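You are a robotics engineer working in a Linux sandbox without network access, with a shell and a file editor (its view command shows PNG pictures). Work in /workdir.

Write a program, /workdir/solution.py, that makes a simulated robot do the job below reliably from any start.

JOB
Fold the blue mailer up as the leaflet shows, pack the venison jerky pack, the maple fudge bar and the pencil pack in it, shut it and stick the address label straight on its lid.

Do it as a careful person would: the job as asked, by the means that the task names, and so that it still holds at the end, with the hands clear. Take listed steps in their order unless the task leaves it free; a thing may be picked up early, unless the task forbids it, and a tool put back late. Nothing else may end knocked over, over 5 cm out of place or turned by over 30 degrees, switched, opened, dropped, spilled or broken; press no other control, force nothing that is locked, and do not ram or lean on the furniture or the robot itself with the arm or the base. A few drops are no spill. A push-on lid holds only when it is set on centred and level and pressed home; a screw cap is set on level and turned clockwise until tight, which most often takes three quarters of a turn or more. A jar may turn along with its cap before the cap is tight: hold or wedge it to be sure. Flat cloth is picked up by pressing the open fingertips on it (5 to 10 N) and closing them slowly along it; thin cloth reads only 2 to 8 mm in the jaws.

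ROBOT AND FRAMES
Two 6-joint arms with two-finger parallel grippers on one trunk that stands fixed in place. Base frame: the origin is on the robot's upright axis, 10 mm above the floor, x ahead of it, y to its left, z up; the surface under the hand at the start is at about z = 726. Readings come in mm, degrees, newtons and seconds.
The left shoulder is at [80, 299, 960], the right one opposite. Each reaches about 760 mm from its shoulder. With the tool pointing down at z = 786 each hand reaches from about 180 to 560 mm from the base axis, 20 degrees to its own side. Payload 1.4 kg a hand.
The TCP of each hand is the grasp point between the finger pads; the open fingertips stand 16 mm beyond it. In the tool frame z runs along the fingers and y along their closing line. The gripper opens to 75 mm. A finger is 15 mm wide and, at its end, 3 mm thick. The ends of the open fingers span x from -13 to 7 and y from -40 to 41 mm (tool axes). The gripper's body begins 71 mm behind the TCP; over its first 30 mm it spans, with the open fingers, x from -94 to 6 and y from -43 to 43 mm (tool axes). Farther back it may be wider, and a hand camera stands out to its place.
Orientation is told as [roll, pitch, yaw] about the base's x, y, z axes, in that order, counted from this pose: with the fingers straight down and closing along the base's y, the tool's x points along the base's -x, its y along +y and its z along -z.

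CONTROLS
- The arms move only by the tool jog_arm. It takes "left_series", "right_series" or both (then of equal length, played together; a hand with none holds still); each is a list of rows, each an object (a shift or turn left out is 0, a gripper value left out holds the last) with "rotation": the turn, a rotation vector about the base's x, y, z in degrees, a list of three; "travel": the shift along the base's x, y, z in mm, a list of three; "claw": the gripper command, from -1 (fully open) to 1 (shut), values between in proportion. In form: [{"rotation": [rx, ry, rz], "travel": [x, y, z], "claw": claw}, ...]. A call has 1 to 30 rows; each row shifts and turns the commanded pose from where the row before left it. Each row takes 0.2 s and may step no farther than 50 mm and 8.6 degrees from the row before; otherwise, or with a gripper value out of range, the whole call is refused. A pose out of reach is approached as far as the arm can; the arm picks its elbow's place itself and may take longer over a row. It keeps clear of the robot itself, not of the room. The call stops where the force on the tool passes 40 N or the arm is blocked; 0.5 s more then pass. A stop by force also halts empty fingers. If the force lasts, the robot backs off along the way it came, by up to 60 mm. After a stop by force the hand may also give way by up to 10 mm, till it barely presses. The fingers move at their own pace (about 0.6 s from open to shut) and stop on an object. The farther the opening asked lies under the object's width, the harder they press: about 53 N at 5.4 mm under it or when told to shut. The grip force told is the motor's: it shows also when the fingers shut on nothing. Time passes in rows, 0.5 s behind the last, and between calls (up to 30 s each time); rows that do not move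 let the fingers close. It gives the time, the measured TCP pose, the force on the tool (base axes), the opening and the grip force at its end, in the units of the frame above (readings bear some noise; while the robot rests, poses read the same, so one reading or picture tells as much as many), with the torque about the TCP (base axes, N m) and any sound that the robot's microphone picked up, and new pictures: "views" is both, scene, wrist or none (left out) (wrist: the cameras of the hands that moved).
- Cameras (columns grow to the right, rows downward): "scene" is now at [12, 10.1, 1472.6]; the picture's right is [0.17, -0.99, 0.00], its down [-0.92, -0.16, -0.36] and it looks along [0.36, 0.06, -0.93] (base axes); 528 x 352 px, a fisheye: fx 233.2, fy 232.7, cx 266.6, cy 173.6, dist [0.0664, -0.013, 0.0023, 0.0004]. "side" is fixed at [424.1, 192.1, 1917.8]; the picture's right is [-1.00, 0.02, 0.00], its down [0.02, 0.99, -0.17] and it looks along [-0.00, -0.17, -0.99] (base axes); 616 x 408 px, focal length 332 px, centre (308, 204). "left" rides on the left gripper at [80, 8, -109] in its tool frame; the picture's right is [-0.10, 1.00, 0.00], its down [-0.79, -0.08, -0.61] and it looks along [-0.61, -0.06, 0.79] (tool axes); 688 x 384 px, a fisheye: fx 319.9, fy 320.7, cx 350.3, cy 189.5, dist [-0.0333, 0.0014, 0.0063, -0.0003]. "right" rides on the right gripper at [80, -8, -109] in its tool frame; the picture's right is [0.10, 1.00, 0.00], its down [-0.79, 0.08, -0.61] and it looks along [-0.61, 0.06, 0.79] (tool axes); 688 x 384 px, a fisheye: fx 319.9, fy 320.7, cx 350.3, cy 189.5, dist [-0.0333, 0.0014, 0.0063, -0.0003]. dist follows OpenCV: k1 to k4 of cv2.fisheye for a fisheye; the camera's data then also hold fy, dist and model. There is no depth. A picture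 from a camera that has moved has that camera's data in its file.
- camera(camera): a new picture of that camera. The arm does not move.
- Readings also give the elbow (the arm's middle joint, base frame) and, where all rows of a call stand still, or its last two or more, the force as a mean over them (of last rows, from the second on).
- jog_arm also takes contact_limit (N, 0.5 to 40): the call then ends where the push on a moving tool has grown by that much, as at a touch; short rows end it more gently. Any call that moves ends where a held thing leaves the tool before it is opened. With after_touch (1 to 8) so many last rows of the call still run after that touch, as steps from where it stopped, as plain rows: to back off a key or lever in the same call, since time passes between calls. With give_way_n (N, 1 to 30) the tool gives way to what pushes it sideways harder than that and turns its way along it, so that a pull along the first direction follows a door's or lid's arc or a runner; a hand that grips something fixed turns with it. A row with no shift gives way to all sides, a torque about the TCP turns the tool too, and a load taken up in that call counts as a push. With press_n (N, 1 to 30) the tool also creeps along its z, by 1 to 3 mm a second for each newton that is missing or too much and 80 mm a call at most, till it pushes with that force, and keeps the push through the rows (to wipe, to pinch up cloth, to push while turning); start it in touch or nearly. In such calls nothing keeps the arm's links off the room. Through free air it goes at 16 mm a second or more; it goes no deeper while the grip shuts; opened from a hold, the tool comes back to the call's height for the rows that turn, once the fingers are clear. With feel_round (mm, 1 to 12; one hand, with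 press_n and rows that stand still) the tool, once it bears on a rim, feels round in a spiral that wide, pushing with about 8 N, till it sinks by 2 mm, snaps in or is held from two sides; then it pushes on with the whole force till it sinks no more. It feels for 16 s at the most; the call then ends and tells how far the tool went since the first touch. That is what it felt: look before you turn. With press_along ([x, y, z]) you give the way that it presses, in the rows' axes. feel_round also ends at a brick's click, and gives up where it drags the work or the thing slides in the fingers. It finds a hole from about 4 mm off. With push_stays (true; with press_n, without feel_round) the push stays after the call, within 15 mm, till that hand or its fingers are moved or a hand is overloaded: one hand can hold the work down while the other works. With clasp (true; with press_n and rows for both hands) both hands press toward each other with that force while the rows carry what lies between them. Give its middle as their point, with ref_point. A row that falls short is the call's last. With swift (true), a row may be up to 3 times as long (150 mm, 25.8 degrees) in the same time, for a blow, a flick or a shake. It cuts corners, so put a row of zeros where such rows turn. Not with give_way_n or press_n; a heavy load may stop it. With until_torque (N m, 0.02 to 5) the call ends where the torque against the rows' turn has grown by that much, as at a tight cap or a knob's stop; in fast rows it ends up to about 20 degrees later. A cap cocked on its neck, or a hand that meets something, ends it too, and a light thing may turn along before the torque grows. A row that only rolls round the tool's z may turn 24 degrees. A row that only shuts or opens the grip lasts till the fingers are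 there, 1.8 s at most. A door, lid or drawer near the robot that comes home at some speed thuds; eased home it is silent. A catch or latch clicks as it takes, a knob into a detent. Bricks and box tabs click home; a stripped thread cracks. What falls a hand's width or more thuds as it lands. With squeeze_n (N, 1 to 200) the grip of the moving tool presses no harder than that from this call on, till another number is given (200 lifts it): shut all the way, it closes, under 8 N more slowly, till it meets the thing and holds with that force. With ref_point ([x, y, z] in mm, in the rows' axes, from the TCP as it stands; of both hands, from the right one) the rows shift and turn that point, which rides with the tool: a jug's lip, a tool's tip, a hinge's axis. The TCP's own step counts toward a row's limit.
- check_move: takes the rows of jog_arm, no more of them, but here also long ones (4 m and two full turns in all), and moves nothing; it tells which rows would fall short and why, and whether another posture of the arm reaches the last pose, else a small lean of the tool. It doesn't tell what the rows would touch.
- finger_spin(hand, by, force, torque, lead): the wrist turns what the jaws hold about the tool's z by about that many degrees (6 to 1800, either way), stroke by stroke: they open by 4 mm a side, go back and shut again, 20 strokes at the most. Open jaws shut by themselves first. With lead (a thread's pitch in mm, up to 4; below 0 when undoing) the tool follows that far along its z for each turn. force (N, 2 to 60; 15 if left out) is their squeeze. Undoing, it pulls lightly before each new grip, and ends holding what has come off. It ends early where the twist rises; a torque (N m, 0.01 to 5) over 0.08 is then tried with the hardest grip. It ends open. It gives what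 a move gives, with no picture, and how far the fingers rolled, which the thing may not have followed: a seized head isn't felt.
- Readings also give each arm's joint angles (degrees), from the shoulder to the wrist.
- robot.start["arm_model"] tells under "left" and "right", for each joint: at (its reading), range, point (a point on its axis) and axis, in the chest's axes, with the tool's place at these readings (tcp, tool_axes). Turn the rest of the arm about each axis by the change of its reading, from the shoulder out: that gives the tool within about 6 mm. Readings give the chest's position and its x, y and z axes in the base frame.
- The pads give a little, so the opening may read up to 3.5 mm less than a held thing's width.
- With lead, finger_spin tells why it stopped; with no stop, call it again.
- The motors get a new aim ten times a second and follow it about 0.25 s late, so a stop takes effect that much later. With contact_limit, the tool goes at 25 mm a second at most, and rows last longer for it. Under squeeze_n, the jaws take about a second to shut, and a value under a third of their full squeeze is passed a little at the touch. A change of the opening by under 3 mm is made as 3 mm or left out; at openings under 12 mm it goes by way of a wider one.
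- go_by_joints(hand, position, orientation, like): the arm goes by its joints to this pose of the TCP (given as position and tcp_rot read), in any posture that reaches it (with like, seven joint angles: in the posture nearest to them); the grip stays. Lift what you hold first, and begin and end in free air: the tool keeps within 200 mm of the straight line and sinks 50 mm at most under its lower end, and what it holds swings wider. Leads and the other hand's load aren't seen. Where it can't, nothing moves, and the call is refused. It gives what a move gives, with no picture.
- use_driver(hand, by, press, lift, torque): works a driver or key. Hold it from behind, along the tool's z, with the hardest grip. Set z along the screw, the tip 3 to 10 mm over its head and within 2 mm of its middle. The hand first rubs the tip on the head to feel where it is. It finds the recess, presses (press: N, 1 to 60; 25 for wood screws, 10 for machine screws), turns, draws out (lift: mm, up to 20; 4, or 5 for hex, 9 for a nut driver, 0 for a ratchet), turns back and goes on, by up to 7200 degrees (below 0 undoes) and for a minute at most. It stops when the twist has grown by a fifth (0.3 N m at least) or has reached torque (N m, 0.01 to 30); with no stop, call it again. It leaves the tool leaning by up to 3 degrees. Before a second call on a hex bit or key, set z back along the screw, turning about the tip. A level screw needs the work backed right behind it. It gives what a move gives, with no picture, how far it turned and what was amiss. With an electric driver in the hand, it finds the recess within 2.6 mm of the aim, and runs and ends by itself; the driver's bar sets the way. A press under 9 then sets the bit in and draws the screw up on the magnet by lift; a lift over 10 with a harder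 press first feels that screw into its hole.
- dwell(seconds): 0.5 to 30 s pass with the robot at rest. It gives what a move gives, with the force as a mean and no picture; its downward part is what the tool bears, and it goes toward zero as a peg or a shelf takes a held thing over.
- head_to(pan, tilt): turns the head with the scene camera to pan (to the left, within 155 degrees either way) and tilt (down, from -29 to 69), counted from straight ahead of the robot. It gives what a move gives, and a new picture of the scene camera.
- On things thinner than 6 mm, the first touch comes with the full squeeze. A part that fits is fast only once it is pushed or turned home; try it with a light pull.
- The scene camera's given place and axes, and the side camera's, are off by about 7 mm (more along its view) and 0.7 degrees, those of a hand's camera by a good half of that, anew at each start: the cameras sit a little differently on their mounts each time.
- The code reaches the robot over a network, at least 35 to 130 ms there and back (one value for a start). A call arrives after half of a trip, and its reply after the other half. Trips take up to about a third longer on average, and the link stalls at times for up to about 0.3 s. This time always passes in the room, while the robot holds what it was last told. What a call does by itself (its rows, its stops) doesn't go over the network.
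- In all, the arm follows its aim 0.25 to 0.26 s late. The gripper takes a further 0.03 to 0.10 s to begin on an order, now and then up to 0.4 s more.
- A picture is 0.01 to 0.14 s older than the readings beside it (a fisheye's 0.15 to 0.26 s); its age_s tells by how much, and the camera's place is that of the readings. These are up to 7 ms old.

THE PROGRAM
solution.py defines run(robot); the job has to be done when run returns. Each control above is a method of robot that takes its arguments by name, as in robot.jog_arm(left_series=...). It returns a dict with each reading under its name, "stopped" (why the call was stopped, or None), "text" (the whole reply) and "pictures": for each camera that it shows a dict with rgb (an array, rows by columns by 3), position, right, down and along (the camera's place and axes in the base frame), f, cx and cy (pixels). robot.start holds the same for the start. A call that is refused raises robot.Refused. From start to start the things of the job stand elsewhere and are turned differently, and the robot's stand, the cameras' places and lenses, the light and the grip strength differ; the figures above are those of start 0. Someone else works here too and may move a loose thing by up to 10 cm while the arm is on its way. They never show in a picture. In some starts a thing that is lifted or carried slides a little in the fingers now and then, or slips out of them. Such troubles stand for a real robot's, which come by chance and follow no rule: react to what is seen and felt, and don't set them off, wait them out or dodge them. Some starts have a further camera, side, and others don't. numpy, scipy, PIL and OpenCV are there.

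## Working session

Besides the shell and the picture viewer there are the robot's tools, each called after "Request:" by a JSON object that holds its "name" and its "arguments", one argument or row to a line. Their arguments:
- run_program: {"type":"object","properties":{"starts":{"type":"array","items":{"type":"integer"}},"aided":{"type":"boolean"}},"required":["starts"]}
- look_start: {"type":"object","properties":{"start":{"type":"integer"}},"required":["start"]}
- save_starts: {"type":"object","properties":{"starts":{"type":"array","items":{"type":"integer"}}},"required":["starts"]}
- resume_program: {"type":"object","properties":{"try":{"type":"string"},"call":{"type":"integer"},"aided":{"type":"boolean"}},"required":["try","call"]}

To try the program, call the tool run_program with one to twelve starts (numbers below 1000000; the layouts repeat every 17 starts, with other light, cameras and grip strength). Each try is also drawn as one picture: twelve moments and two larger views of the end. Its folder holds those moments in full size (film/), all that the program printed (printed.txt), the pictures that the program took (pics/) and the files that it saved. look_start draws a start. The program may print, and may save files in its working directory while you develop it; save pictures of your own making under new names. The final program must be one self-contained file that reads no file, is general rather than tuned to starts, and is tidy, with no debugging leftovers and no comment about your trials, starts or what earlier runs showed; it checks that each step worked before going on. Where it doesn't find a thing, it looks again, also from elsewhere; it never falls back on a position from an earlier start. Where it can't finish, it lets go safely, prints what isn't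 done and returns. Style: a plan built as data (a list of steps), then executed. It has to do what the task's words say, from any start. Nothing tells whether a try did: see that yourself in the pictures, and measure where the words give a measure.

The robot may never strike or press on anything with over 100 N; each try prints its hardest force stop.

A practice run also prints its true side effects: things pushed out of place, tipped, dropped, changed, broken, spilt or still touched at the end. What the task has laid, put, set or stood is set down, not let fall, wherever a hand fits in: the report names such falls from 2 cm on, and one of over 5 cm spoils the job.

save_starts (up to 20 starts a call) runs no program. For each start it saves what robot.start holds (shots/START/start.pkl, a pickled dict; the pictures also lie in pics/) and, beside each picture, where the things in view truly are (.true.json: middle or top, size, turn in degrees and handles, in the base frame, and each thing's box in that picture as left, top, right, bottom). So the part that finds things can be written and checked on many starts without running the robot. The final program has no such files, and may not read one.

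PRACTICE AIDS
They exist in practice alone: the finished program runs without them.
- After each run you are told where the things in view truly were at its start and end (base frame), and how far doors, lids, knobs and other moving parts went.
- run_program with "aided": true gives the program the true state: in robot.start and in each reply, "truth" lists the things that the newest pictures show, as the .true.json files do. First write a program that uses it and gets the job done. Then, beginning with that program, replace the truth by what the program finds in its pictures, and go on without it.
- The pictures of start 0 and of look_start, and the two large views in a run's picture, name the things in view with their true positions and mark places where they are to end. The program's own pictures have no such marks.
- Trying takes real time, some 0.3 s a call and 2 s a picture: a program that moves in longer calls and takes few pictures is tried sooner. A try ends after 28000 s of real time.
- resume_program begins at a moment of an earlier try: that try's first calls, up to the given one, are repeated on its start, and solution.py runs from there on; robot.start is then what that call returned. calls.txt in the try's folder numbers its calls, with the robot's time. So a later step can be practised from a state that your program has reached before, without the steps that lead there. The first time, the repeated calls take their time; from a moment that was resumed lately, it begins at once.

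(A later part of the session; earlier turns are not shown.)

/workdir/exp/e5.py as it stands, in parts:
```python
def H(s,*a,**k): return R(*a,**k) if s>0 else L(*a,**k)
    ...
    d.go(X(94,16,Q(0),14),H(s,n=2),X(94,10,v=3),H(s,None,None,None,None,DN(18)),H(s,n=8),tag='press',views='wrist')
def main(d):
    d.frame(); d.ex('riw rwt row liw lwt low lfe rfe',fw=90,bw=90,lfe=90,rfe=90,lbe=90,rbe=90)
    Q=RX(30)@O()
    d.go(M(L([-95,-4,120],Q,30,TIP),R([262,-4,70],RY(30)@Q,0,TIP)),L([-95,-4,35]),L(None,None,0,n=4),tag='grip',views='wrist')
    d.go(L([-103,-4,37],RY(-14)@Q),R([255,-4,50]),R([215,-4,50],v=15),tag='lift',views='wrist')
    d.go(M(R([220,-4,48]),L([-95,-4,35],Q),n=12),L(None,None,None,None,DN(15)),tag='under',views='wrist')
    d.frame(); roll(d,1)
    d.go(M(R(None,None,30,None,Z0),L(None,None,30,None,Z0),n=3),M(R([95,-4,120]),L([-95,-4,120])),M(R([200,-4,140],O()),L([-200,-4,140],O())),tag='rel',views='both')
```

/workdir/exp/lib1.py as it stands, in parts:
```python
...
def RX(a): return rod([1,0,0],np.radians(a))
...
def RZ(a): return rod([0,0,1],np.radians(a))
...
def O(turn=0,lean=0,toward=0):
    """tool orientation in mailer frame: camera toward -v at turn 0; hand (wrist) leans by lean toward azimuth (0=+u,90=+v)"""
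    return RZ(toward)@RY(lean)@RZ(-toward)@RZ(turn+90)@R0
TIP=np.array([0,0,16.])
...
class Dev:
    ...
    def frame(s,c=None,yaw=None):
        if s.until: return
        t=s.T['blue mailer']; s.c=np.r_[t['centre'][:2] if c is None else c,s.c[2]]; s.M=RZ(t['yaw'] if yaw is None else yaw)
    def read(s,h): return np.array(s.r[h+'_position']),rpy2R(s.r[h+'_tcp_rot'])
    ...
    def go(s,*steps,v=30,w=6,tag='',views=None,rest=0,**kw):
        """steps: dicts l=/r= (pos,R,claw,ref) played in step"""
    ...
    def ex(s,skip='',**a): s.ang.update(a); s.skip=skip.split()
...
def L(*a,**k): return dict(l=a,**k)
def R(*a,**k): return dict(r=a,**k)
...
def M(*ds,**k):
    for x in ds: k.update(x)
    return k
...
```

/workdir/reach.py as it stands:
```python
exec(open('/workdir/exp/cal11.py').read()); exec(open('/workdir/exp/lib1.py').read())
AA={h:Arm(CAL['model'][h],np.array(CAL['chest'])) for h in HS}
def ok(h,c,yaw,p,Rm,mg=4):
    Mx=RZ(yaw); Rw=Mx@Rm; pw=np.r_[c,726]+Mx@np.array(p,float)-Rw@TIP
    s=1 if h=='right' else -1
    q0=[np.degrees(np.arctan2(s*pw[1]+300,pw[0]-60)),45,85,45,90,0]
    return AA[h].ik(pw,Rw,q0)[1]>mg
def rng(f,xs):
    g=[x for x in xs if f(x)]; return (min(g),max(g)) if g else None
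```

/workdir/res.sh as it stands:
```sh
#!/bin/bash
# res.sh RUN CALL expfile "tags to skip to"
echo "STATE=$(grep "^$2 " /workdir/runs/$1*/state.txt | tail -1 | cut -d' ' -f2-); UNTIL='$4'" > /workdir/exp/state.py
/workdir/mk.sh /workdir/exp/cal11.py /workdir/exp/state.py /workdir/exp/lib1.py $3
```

```bash
cd /workdir && cat > /tmp/r.py <<'E'
exec(open('/workdir/reach.py').read())
for cx in (340,375,420):
    c=(cx,0); print('c',cx)
    for u,v in ((137,64),(87,9),(40,50)):
        print(' side-straddle',u,v,'cam down',rng(lambda l:ok('right',c,-90,[u,v,145],O(90,l,0)),range(-30,120,5)),'cam up',rng(lambda l:ok('right',c,-90,[u,v,145],O(-90,l,0)),range(-30,120,5)))
    for tilt in (20,30,45):
      for a in (0,50,105):
        r=np.radians(a); p=np.array([87+45*np.cos(r),-45*np.sin(r),78])
        print(' grip tilt',tilt,'wing',a,'lid',rng(lambda l:ok('right',c,-90,RX(l)@p+[0,59,74.5],RX(l)@RZ(90-a)@RX(tilt)@O()),range(0,91,5)),end=';')
      print()
    for lean in (0,20,40):
        print(' tuck grip lean',lean,rng(lambda t:ok('right',c,-90,RX(t)@[40,0,25]+[0,59,189],RX(t)@O(90,lean,0)),range(-30,130,5)),'lid top',rng(lambda t:ok('right',c,-90,[40,64,175],RX(t)@O(90,lean,0)),range(-60,130,5)))
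E
python3 /tmp/r.py
```

```text
c 340
 side-straddle 137 64 cam down (-25, 80) cam up (-5, 85)
 side-straddle 87 9 cam down (-20, 85) cam up (15, 75)
 side-straddle 40 50 cam down (-10, 85) cam up (35, 50)
 grip tilt 20 wing 0 lid (0, 55); grip tilt 20 wing 50 lid (0, 55); grip tilt 20 wing 105 lid (0, 60);
 grip tilt 30 wing 0 lid (0, 50); grip tilt 30 wing 50 lid (0, 40); grip tilt 30 wing 105 lid (0, 55);
 grip tilt 45 wing 0 lid (0, 45); grip tilt 45 wing 50 lid (0, 25); grip tilt 45 wing 105 lid (0, 40);
 tuck grip lean 0 (5, 85) lid top (0, 85)
 tuck grip lean 20 (-10, 80) lid top (-15, 80)
 tuck grip lean 40 (-20, 75) lid top (-30, 75)
c 375
 side-straddle 137 64 cam down (-20, 80) cam up (-10, 85)
 side-straddle 87 9 cam down (-20, 85) cam up (10, 75)
 side-straddle 40 50 cam down (-5, 90) cam up (25, 60)
 grip tilt 20 wing 0 lid (0, 65); grip tilt 20 wing 50 lid (0, 55); grip tilt 20 wing 105 lid (0, 60);
 grip tilt 30 wing 0 lid (0, 60); grip tilt 30 wing 50 lid (0, 45); grip tilt 30 wing 105 lid (0, 50);
 grip tilt 45 wing 0 lid (0, 55); grip tilt 45 wing 50 lid (0, 30); grip tilt 45 wing 105 lid (0, 40);
 tuck grip lean 0 (10, 85) lid top (5, 85)
 tuck grip lean 20 (-5, 80) lid top (-10, 80)
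 tuck grip lean 40 (-15, 80) lid top (-20, 75)
c 420
 side-straddle 137 64 cam down (-10, 80) cam up (-15, 80)
 side-straddle 87 9 cam down (-10, 85) cam up (5, 80)
 side-straddle 40 50 cam down (5, 90) cam up (15, 65)
 grip tilt 20 wing 0 lid (0, 65); grip tilt 20 wing 50 lid (0, 55); grip tilt 20 wing 105 lid (0, 60);
 grip tilt 30 wing 0 lid (0, 65); grip tilt 30 wing 50 lid (0, 45); grip tilt 30 wing 105 lid (0, 50);
 grip tilt 45 wing 0 lid (0, 60); grip tilt 45 wing 50 lid (0, 35); grip tilt 45 wing 105 lid (0, 40);
 tuck grip lean 0 (15, 90) lid top (10, 90)
 tuck grip lean 20 (5, 85) lid top (0, 85)
 tuck grip lean 40 (-10, 80) lid top (-15, 80)
```

```bash
cd /workdir && python3 - <<'E'
s=open('exp/e5.py').read()
s=s[:s.index('def main')]+'''
def WG(s,a,l,w=45,h=68,dv=0,op=None,tilt=28):
    r=np.radians(a); p=np.array([s*(87+w*np.cos(r)),-w*np.sin(r),h])
    return H(s,RX(l)@p+[0,59+dv,74.5],RX(l)@RZ(s*(90-a))@RX(tilt)@O(),op,TIP)
def W2(*a,n=1,v=30,**k): return M(WG(1,*a,**k),WG(-1,*a,**k),n=n,v=v)
def main(d):
    B=dict(fw=90,bw=90,lfe=90,rfe=90,lbe=90,rbe=90,low=90,row=90,lwt=90,rwt=90,liw=90,riw=90)
    d.frame(); d.ex('llw rlw',**B)
    d.go(M(R([190,30,170]),L([-190,30,170])),W2(0,0,75,115,op=30),W2(0,0,v=12),W2(0,0,op=0,n=4),tag='grip',views='both')
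    d.go(*[W2(a,0) for a in range(4,93,4)],W2(92,0,n=5),tag='wings',views='both')
    for l0 in (0,15,30):
        d.ex('llw rlw',l=l0+2); d.c=d.c+d.M@[0,15,0]
        d.go(*[W2(92,l0+l,dv=l-15) for l in range(3,16,3)],tag='lid',views='both')
'''
open('exp/e5.py','w').write(s)
E
./res.sh 044 88 exp/e5.py; python3 dry.py 11
```

```text
90 wings l tf 3 [-87, -23, -64]; r tf 3 [-87, 23, -64]
92 lid l body 6 [-8, 36, -240]
93 lid l body -15 [-8, 36, -240]; r body -11 [-8, -36, -240]
```

```bash
cd /workdir && sed -i 's/w=45,h=68,dv=0,op=None,tilt=28/w=48,h=66,dv=0,op=None,tilt=29/; s/d.M@\[0,15,0\]/d.M@[0,25,0]/; s/dv=l-15)/dv=(l-15)*25\/15)/' exp/e5.py && ./res.sh 044 88 exp/e5.py; python3 dry.py 11
```

```text
90 wings l tf 8 [-92, -24, -69]; r tf 8 [-92, 24, -69]
```

Request:
{"name": "resume_program", "arguments": {
  "try": "044_start11",
  "call": 88,
  "aided": true
}}

```text
start 11: the program ran to its end; ended at 312 s after 5 calls; force stops 0; side effects: camp box right dust is still touched; camp box left dust is still touched; camp box flap is still touched; picture: runs/045_start11/film.png
truly, at the start (base frame, mm): blue mailer middle [352.0, -4.0, 727.0], turned -89.0 degrees; venison jerky pack middle [437.0, 415.0, 738.0], turned -109.0 degrees; blue mailer inside top [356.0, -4.0, 729.0], turned -89.0 degrees; maple fudge bar middle [512.0, 386.0, 738.0], turned -111.0 degrees; pencil pack middle [586.0, 357.0, 738.0], turned -113.0 degrees; address label middle [381.0, -385.0, 801.0], turned -88.0 degrees; blue mailer front wall middle [256.0, -6.0, 727.0], turned to 0.0 degrees (shut 90.0, open 0.0); blue mailer right front ear middle [260.0, -127.0, 727.0], turned to -0.0 degrees (shut 90.0, open 0.0); blue mailer left front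 ear middle [255.0, 116.0, 727.0], turned to -0.0 degrees (shut 90.0, open 0.0); blue mailer right outer wall middle [354.0, -139.0, 727.0], turned to -0.0 degrees (shut 90.0, open 0.0); blue mailer left outer wall middle [349.0, 131.0, 727.0], turned to -0.0 degrees (shut 90.0, open 0.0); blue mailer right wall top middle [355.0, -179.0, 727.0], turned to 0.0 degrees (shut 90.0, open 0.0); blue mailer back wall middle [447.0, -2.0, 727.0], turned to -0.0 degrees (shut 90.0, open 0.0); blue mailer right back ear middle [448.0, -123.0, 727.0], turned to 0.0 degrees (shut 90.0, open 0.0); blue mailer left wall top middle [348.0, 171.0, 727.0], turned to 0.0 degrees (shut 90.0, open 0.0); blue mailer right inner wall middle [356.0, -218.0, 727.0], turned to 0.0 degrees (shut 90.0, open 0.0)
truly, at the end (base frame, mm): blue mailer middle [454.0, -23.0, 727.0], turned -89.0 degrees; venison jerky pack middle [437.0, 415.0, 738.0], turned -109.0 degrees; blue mailer inside top [458.0, -23.0, 729.0], turned -89.0 degrees; maple fudge bar middle [512.0, 386.0, 738.0], turned -111.0 degrees; pencil pack middle [586.0, 357.0, 738.0], turned -113.0 degrees; address label middle [381.0, -385.0, 801.0], turned -88.0 degrees; blue mailer left lid wing middle [451.0, 64.0, 821.0], turned to 91.5 degrees (shut 90.0, open 0.0); blue mailer right lid wing middle [453.0, -108.0, 822.0], turned to 92.6 degrees (shut 90.0, open 0.0); blue mailer left wall top middle [453.0, 73.0, 801.0], turned to 81.1 degrees (shut 90.0, open 0.0); blue mailer right wall top middle [455.0, -117.0, 801.0], turned to 94.7 degrees (shut 90.0, open 0.0); blue mailer right front ear middle [423.0, -118.0, 763.0], turned to 89.5 degrees (shut 90.0, open 0.0); blue mailer left front ear middle [420.0, 72.0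, 763.0], turned to 89.5 degrees (shut 90.0, open 0.0); blue mailer right inner wall middle [455.0, -114.0, 764.0], turned to 84.8 degrees (shut 90.0, open 0.0); blue mailer left outer wall middle [453.0, 76.0, 764.0], turned to 89.7 degrees (shut 90.0, open 0.0); blue mailer right outer wall middle [455.0, -121.0, 765.0], turned to 89.7 degrees (shut 90.0, open 0.0); blue mailer front wall middle [395.0, -23.0, 764.0], turned to 89.5 degrees (shut 90.0, open 0.0)
truly, parts that move: blue mailer front wall turns from 90 (shut) to 0 (open) degrees: 0 at the start, 0 to 89.5 on the way, 89.5 at the end; blue mailer right front ear turns from 90 (shut) to 0 (open) degrees: -0 at the start, -0 to 90 on the way, 89.5 at the end; blue mailer left front ear turns from 90 (shut) to 0 (open) degrees: -0 at the start, -0 to 89.9 on the way, 89.5 at the end; blue mailer right outer wall turns from 90 (shut) to 0 (open) degrees: -0 at the start, -0 to 90.3 on the way, 89.7 at the end; blue mailer left outer wall turns from 90 (shut) to 0 (open) degrees: -0 at the start, -0 to 90.3 on the way, 89.7 at the end; blue mailer right wall top turns from 90 (shut) to 0 (open) degrees: 0 at the start, 0 to 94.7 on the way, 94.7 at the end; blue mailer back wall turns from 90 (shut) to 0 (open) degrees: -0 at the start, -0 to 90.4 on the way, 90.3 at the end; blue mailer right back ear turns from 90 (shut) to 0 (open) degrees: 0 at the start, 0 to 90 on the way, 89.5 at the end
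```

```bash
cd /workdir && cat runs/045*/log.txt | cut -c1-150; python3 show.py 045 3 0.7 89:lrs 90:lrs 93:lrs
```

```text
89 t300 grip l at [-133.    60.1  141.3] err [2.  1.1 0.8] F [-1.8 -4.5  1.1] g 2.1
89 t300 grip r at [133.7  59.  141.2] err [-1.3 -0.   0.7] F [1.1 3.4 6.8] g 2.1
     blue m[378.0, -19.0, 727.0] y-91.0 t0 llw=1 rlw=-1 lfe=90
90 t307 wings l at [-85.7  13.9 141.3] err [-0.4  2.8  0.8] F [-3.8 -2.8  0.7] g 2.1
90 t307 wings r at [ 85.8  12.3 141.3] err [0.4 1.3 0.8] F [ 2.4 -1.4  2.4] g 2.1
     blue m[379.0, -21.0, 727.0] y-89.0 t0 llw=92 rlw=92 tf=-5
91 t308 lid l at [-84.3  -1.6 127.2] err [1.  2.8 1.4] F [2.2 3.7 1.4] g 2.1
91 t308 lid r at [ 86.3  -3.4 126.9] err [1. 1. 1.] F [0.7 0.4 1. ] g 2.1
     blue m[405.0, -22.0, 727.0] y-89.0 t0 llw=93 rlw=93 l=14
92 t310 lid l at [-84.3 -13.7 109.5] err [1.  1.9 1.8] F [ 0.3 -0.2  3. ] g 2.1
92 t310 lid r at [ 85.7 -14.8 108.9] err [0.4 0.7 1.2] F [0.9 1.  3.1] g 2.1
     blue m[430.0, -22.0, 727.0] y-89.0 t0 llw=92
93 t312 lid l at [-83.7 -19.9  89.3] err [1.7 1.7 2. ] F [-0.3 -0.6  3.6] g 2.1
93 t312 lid r at [ 85.5 -21.4  88.3] err [0.2 0.1 1. ] F [0.9 0.2 4.3] g 2.1
     blue m[454.0, -23.0, 727.0] y-89.0 t0 rlw=93 fw=90
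```

View /workdir/v/a.png

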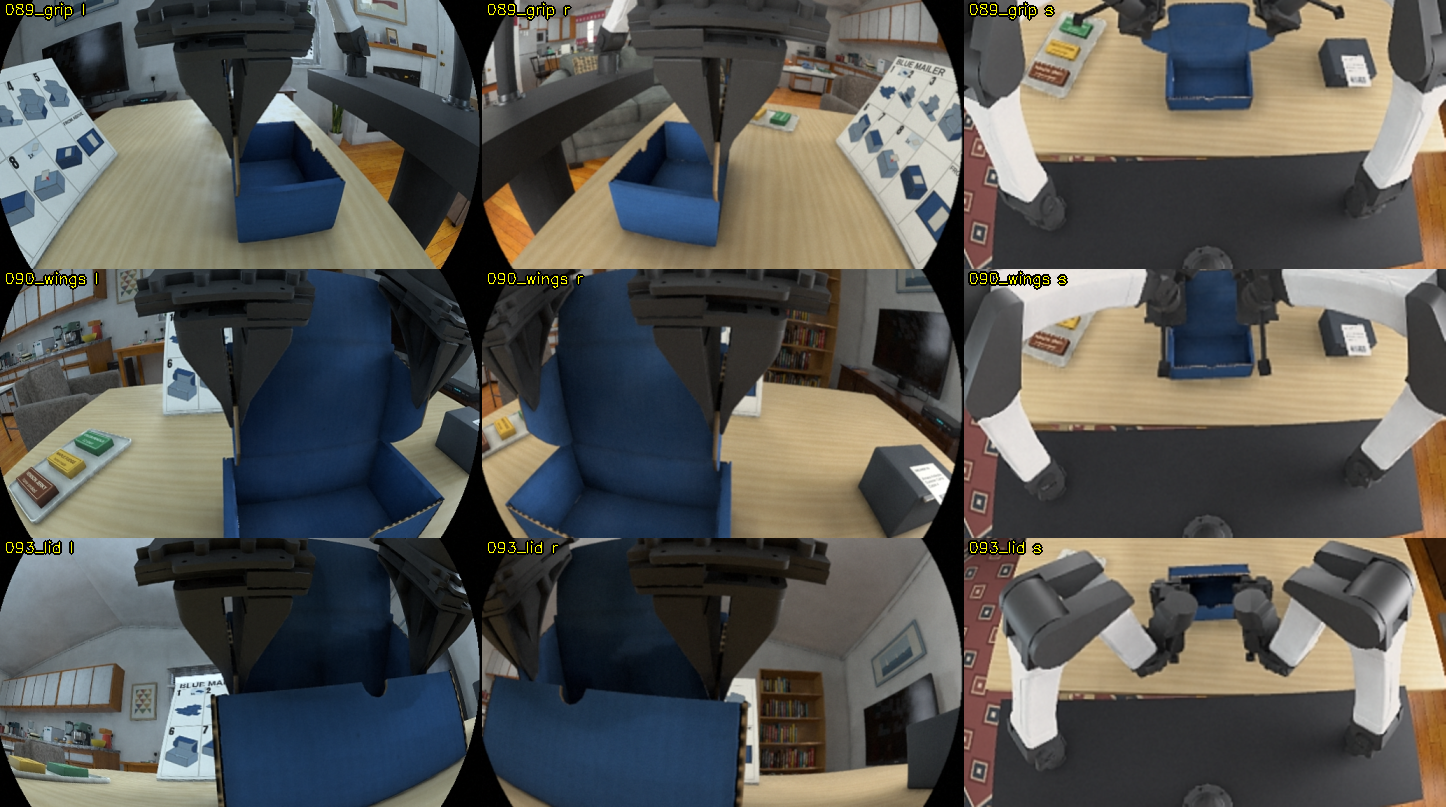

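```bash
cd /workdir; ls
```

```text
__pycache__
cal.pkl
dry.py
exp
fit0.py
fit1.py
fit2.py
fit3.py
fitc.py
fitc0.py
fitk.py
hand.py
kin.py
mk.sh
mont.py
pics
reach.py
res.sh
runs
shots
show.py
solution.py
start0
tq.py
v
vis0.py
zoom.py
```

```bash
cd /workdir; cat exp/lib1.py; cat mk.sh res.sh
```

```text
import numpy as np, json, pickle
from scipy.spatial.transform import Rotation as Rot
np.set_printoptions(precision=1,suppress=True,linewidth=200)
R0=np.diag([-1.,1,-1])
def rpy2R(rpy): return Rot.from_euler('xyz',rpy,degrees=True).as_matrix()@R0
def R2rpy(R): return Rot.from_matrix(R@R0).as_euler('xyz',degrees=True)
def rod(a,t):
    K=np.array([[0,-a[2],a[1]],[a[2],0,-a[0]],[-a[1],a[0],0]])
    return np.eye(3)+np.sin(t)*K+(1-np.cos(t))*K@K
def RX(a): return rod([1,0,0],np.radians(a))
def RY(a): return rod([0,1,0],np.radians(a))
def RZ(a): return rod([0,0,1],np.radians(a))
def rv(R): return Rot.from_matrix(R).as_rotvec(degrees=True)
def log(*a):
    with open('log.txt','a') as f: print(*a,file=f)
class Arm:
    J=[0,1,3,4,5,6]
    def __init__(s,m,chest):
        s.at=np.array(m['at'])[s.J]; s.rng=np.array(m['range'])[s.J]; s.pt=np.array(m['point'])[s.J]+chest
        s.ax=np.array(m['axis'])[s.J]; s.ax/=np.linalg.norm(s.ax,axis=1)[:,None]
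        s.tcp=np.array(m['tcp'])+chest; s.R=Rot.from_matrix(np.array(m['tool_axes']).T).as_matrix(); s.off=np.zeros(6)
    def fk(s,q,full=False):
        R=np.eye(3); t=np.zeros(3); P=[];A=[]
        for i in range(6):
            P.append(R@s.pt[i]+t);A.append(R@s.ax[i])
            Ri=rod(s.ax[i],np.radians(q[i]-s.at[i]))
            t=t+R@(s.pt[i]-Ri@s.pt[i]); R=R@Ri
        if full: return R@s.tcp+t,R@s.R,np.array(P),np.array(A)
        return R@s.tcp+t,R@s.R
    def ik(s,p,R,q0=None,it=60):
        q=np.array(q0 if q0 is not None else [0,35,95,45,90,0],float)
        for k in range(it):
            pp,RR,P,A=s.fk(q,True)
            e=np.r_[p-pp,200*Rot.from_matrix(R@RR.T).as_rotvec()]
            if np.abs(e).max()<0.03: break
            Jm=np.vstack([np.cross(A,pp-P).T,200*A.T])
            dq=np.degrees(np.linalg.solve(Jm.T@Jm+25*np.eye(6),Jm.T@e))
            q=q+dq*min(1,25/np.abs(dq).max())
        m=np.minimum(q-s.rng[:,0],s.rng[:,1]-q).min()
        if np.abs(e).max()>0.5: m=-99
        return q,m
    def dq(s,q,F=np.zeros(3)):
        p,R,P,Ax=s.fk(q,True)
        cm=[(P[1]+P[2])/2,(P[2]+P[3])/2,(P[3]+P[4])/2,P[5],P[5]+R[:,2]*50]; m=[1.4,1.0,0.47,0.4,0.7]
        t=-np.cross(Ax,p-P)@F/1000
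        for j in range(1,6):
            for k in range(j-1,5): t[j]+=np.cross(cm[k]-P[j],[0,0,-9.81e-3*m[k]])@Ax[j]
        return s.off+t*[0,0.05,0.08,0.5,0,0]+np.tanh(t/0.05)*[0,0,0,0.11,0.05,0]
def O(turn=0,lean=0,toward=0):
    """tool orientation in mailer frame: camera toward -v at turn 0; hand (wrist) leans by lean toward azimuth (0=+u,90=+v)"""
    return RZ(toward)@RY(lean)@RZ(-toward)@RZ(turn+90)@R0
TIP=np.array([0,0,16.])
HS=('left','right')
KJ=np.array([380,380,380,21,20,18.])
class Stop(Exception): pass
def run(robot):
    try: main(Dev(robot))
    except Stop: pass
class Dev:
    def __init__(s,robot):
        s.until=UNTIL.split() if robot.start['t']>0 else []; s.robot=robot; s.r=robot.start; s.n=0; s.T={}; s.k=0
        s.A={h:Arm(CAL['model'][h],np.array(CAL['chest'])) for h in HS}
        for h in HS: s.A[h].off=np.array(CAL[h][:6])
        s.c=np.array(CAL['c']); s.M=RZ(CAL['yaw'])
        s.F={h:np.zeros(3) for h in HS}; s.clean=True; s.ang={}; s.skip=(); s.trace={h:[] for h in HS}; s.cmd={}; s.goal={}; s.q={}; s.ref={h:TIP for h in HS}
        for h in HS: s.sync(h)
        if s.r['t']==0:
            for h in HS: s.cmd[h]=(s.cmd[h][0],R0)
        s.truth()
        if s.r['t']>0: s.restore(STATE)
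    def frame(s,c=None,yaw=None):
        if s.until: return
        t=s.T['blue mailer']; s.c=np.r_[t['centre'][:2] if c is None else c,s.c[2]]; s.M=RZ(t['yaw'] if yaw is None else yaw)
    def read(s,h): return np.array(s.r[h+'_position']),rpy2R(s.r[h+'_tcp_rot'])
    def true(s,h):
        A=s.A[h]; q=np.array(s.r[h+'_joint angles'])[A.J]; p,R=s.read(h)
        pa,Ra=A.fk(q); pb,Rb=A.fk(q+A.dq(q,s.F[h])); return p+pb-pa,Rb@Ra.T@R
    def at(s,h):
        p,R=s.true(h); return (p+R@s.ref[h]-s.c)@s.M
    def sync(s,h): s.F[h]=np.zeros(3); s.cmd[h]=s.read(h); s.goal[h]=s.true(h); s.q[h]=np.array(s.r[h+'_joint angles'])[Arm.J]
    def tocmd(s,h,p,R):
        A=s.A[h]; q,m=A.ik(p,R,s.q[h])
        if m<2 and getattr(s,'mn',-1)!=s.n: log('   margin',h,round(m),q); s.mn=s.n
        if m>-3: s.q[h]=q
        q=s.q[h]; pa,Ra,P,Ax=A.fk(q,True); tau=np.cross(Ax,pa+Ra@s.ref[h]-P)@s.F[h]/1000; pb,Rb=A.fk(q-A.dq(q,s.F[h])+np.degrees(tau/KJ)); return p+pb-pa,Rb@Ra.T@R
    def go(s,*steps,v=30,w=6,tag='',views=None,rest=0,**kw):
        """steps: dicts l=/r= (pos,R,claw,ref) played in step"""
        if s.until:
            if tag!=s.until[0]: return
            s.until.pop(0)
            if s.until: return
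        rows={h:[] for h in HS}; used=set()
        for st in steps:
            seg={}; n=st.get('n',1)
            for h in HS:
                if h[0] not in st: continue
                used.add(h); wp=tuple(st[h[0]])+(None,)*5
                if wp[3] is not None: s.ref[h]=np.array(wp[3],float)
                p0,Ra=s.goal[h]; p0=p0+Ra@s.ref[h]
                p=p0 if wp[0] is None else s.c+s.M@np.array(wp[0],float)
                R=Ra if wp[1] is None else s.M@wp[1]; r=rv(R@Ra.T)
                n=max(n,int(max(np.linalg.norm(p-p0)/st.get('v',v),np.linalg.norm(r)/w)-1e-6)+1)
                F=s.F[h] if wp[4] is None else s.M@np.array(wp[4],float); n=max(n,int(np.linalg.norm(F-s.F[h])/9+.99))
                seg[h]=(p0,Ra,p,r,wp[2],s.F[h],F)
            for h in HS:
                if h not in seg: rows[h]+=[{}]*n; continue
                p0,Ra,p,r,claw,Fa,Fb=seg[h]
                for i in range(1,n+1):
                    R=Rot.from_rotvec(r*i/n,degrees=True).as_matrix()@Ra; s.goal[h]=(p0+(p-p0)*i/n-R@s.ref[h],R)
                    s.F[h]=Fa+(Fb-Fa)*i/n; c=s.tocmd(h,*s.goal[h]); s.trace[h].append(s.goal[h])
                    row={'travel':(c[0]-s.cmd[h][0]).tolist(),'rotation':rv(c[1]@s.cmd[h][1].T).tolist()}; s.cmd[h]=c
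                    if claw is not None and i==1: row['claw']=1-2*claw/75
                    rows[h].append(row)
        for h in used: rows[h]+=[{}]*rest
        n=max(len(rows[h]) for h in used)
        for i in range(0,n,30):
            k=dict(kw)
            if views and i+30>=n: k['views']=views
            hs=HS if 'views' in k and not kw else used
            s.r=s.robot.jog_arm(**{h+'_series':(rows[h]+[{}]*rest)[:n][i:i+30] for h in hs},**k); s.n+=1
            if s.r['stopped'] or 'out of reach' in s.r['text']: break
        s.report(tag,sorted(used))
        if s.r['stopped'] or 'out of reach' in s.r['text']:
            s.clean=False
            if 'held thing left' in s.r['text']:
                for h in used: s.sync(h)
                return s.go(*steps[-2:],v=v,w=w,tag=tag,views=views,rest=rest,**kw)
            if not kw.get('contact_limit'): s.cam('scene','stop'); raise Stop
            for h in used: s.sync(h)
        return s.r
    def report(s,tag,hands):
        for h in hands:
            g=(s.goal[h][0]+s.goal[h][1]@s.ref[h]-s.c)@s.M
            log(s.n,'t%.0f'%s.r['t'],tag,h[0],'at',s.at(h),'err',s.at(h)-g,'F',np.array(s.r[h+'_ft_force'])@s.M,'g',s.r[h+'_grip_width'])
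        ex=[l[:150] for l in s.r['text'].split('\n') if not l.startswith(('t:','left_','right_','chest','head pan','stops so')) and 'allow a turn' not in l]
        if ex: log('    !!',ex)
        t=s.truth()
        if t: log('    ',t)
        if s.r.get('pictures'):
            s.k=s.n
            pickle.dump(dict(s.r),open('s%03d_%s.pkl'%(s.k,tag),'wb'))
        with open('state.txt','a') as f: print(s.n,repr(dict(cmd={h:[x.tolist() for x in s.cmd[h]] for h in HS},goal={h:[x.tolist() for x in s.goal[h]] for h in HS},c=s.c.tolist(),M=s.M.tolist(),n=s.n,F={h:s.F[h].tolist() for h in HS},ref={h:list(map(float,s.ref[h])) for h in HS},clean=s.clean,r={k:v for k,v in s.r.items() if k[:5] in ('left_','right')})),file=f)
    def restore(s,S):
        s.cmd={h:tuple(map(np.array,S['cmd'][h])) for h in HS}; s.goal={h:tuple(map(np.array,S['goal'][h])) for h in HS}; s.c=np.array(S['c']); s.M=np.array(S['M']); s.n=S['n']; s.F={h:np.array(S['F'][h]) for h in HS}; s.ref={h:np.array(S['ref'][h]) for h in HS}
    def truth(s):
        out=[]
        for t in s.r.get('truth') or []:
            old=s.T.get(t['name'],{}); s.T[t['name']]=t
            if 'now' in t and abs(t['now']-old.get('now',0))>0.5: out.append('%s=%.0f'%(''.join(w[0] for w in t['name'].split()[2:]),t['now']))
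            if 'tilt' in t and old and any(t[k]!=old[k] for k in ('centre','yaw','tilt')): out.insert(0,'%s%s y%s t%s'%(t['name'][:6],t['centre'],t['yaw'],t['tilt']))
        return ' '.join(out)
    def ex(s,skip='',**a): s.ang.update(a); s.skip=skip.split()
    def dwell(s,t):
        if not s.until: s.robot.dwell(seconds=t); s.n+=1
    def cam(s,c='side',tag=''):
        if s.until: return
        r=s.robot.camera(camera=c); s.n+=1
        s.r={**s.r,**r}; s.r['text']=''; s.report(tag,[]); return r
def L(*a,**k): return dict(l=a,**k)
def R(*a,**k): return dict(r=a,**k)
def S(p=None,lean=None,w=None,face=None,**k):
    """both hands mirrored; lean>0 outward; face: offset of ref point outward from TCP"""
    o=dict(k)
    for h,s in (('l',-1),('r',1)):
        o[h]=(None if p is None else [s*p[0],p[1],p[2]],None if lean is None else O(0,s*lean,0),w,None if face is None else [0,-s*face,16])
    return o

def M(*ds,**k):
    for x in ds: k.update(x)
    return k
Z0=[0,0,0]
def DN(n): return [0,0,-n]
def arc(H,e,n=(0,0,1)):
    H,e,n=map(np.array,(H,e,n))
    def P(a,r,o=0):
        a=np.radians(a); return H+e*(r*np.cos(a)+o*np.sin(a))+n*(r*np.sin(a)-o*np.cos(a))
    return P
#!/bin/bash
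cat "$@" > /workdir/solution.py; python3 -m py_compile /workdir/solution.py
#!/bin/bash
# res.sh RUN CALL expfile "tags to skip to"
echo "STATE=$(grep "^$2 " /workdir/runs/$1*/state.txt | tail -1 | cut -d' ' -f2-); UNTIL='$4'" > /workdir/exp/state.py
/workdir/mk.sh /workdir/exp/cal11.py /workdir/exp/state.py /workdir/exp/lib1.py $3
```

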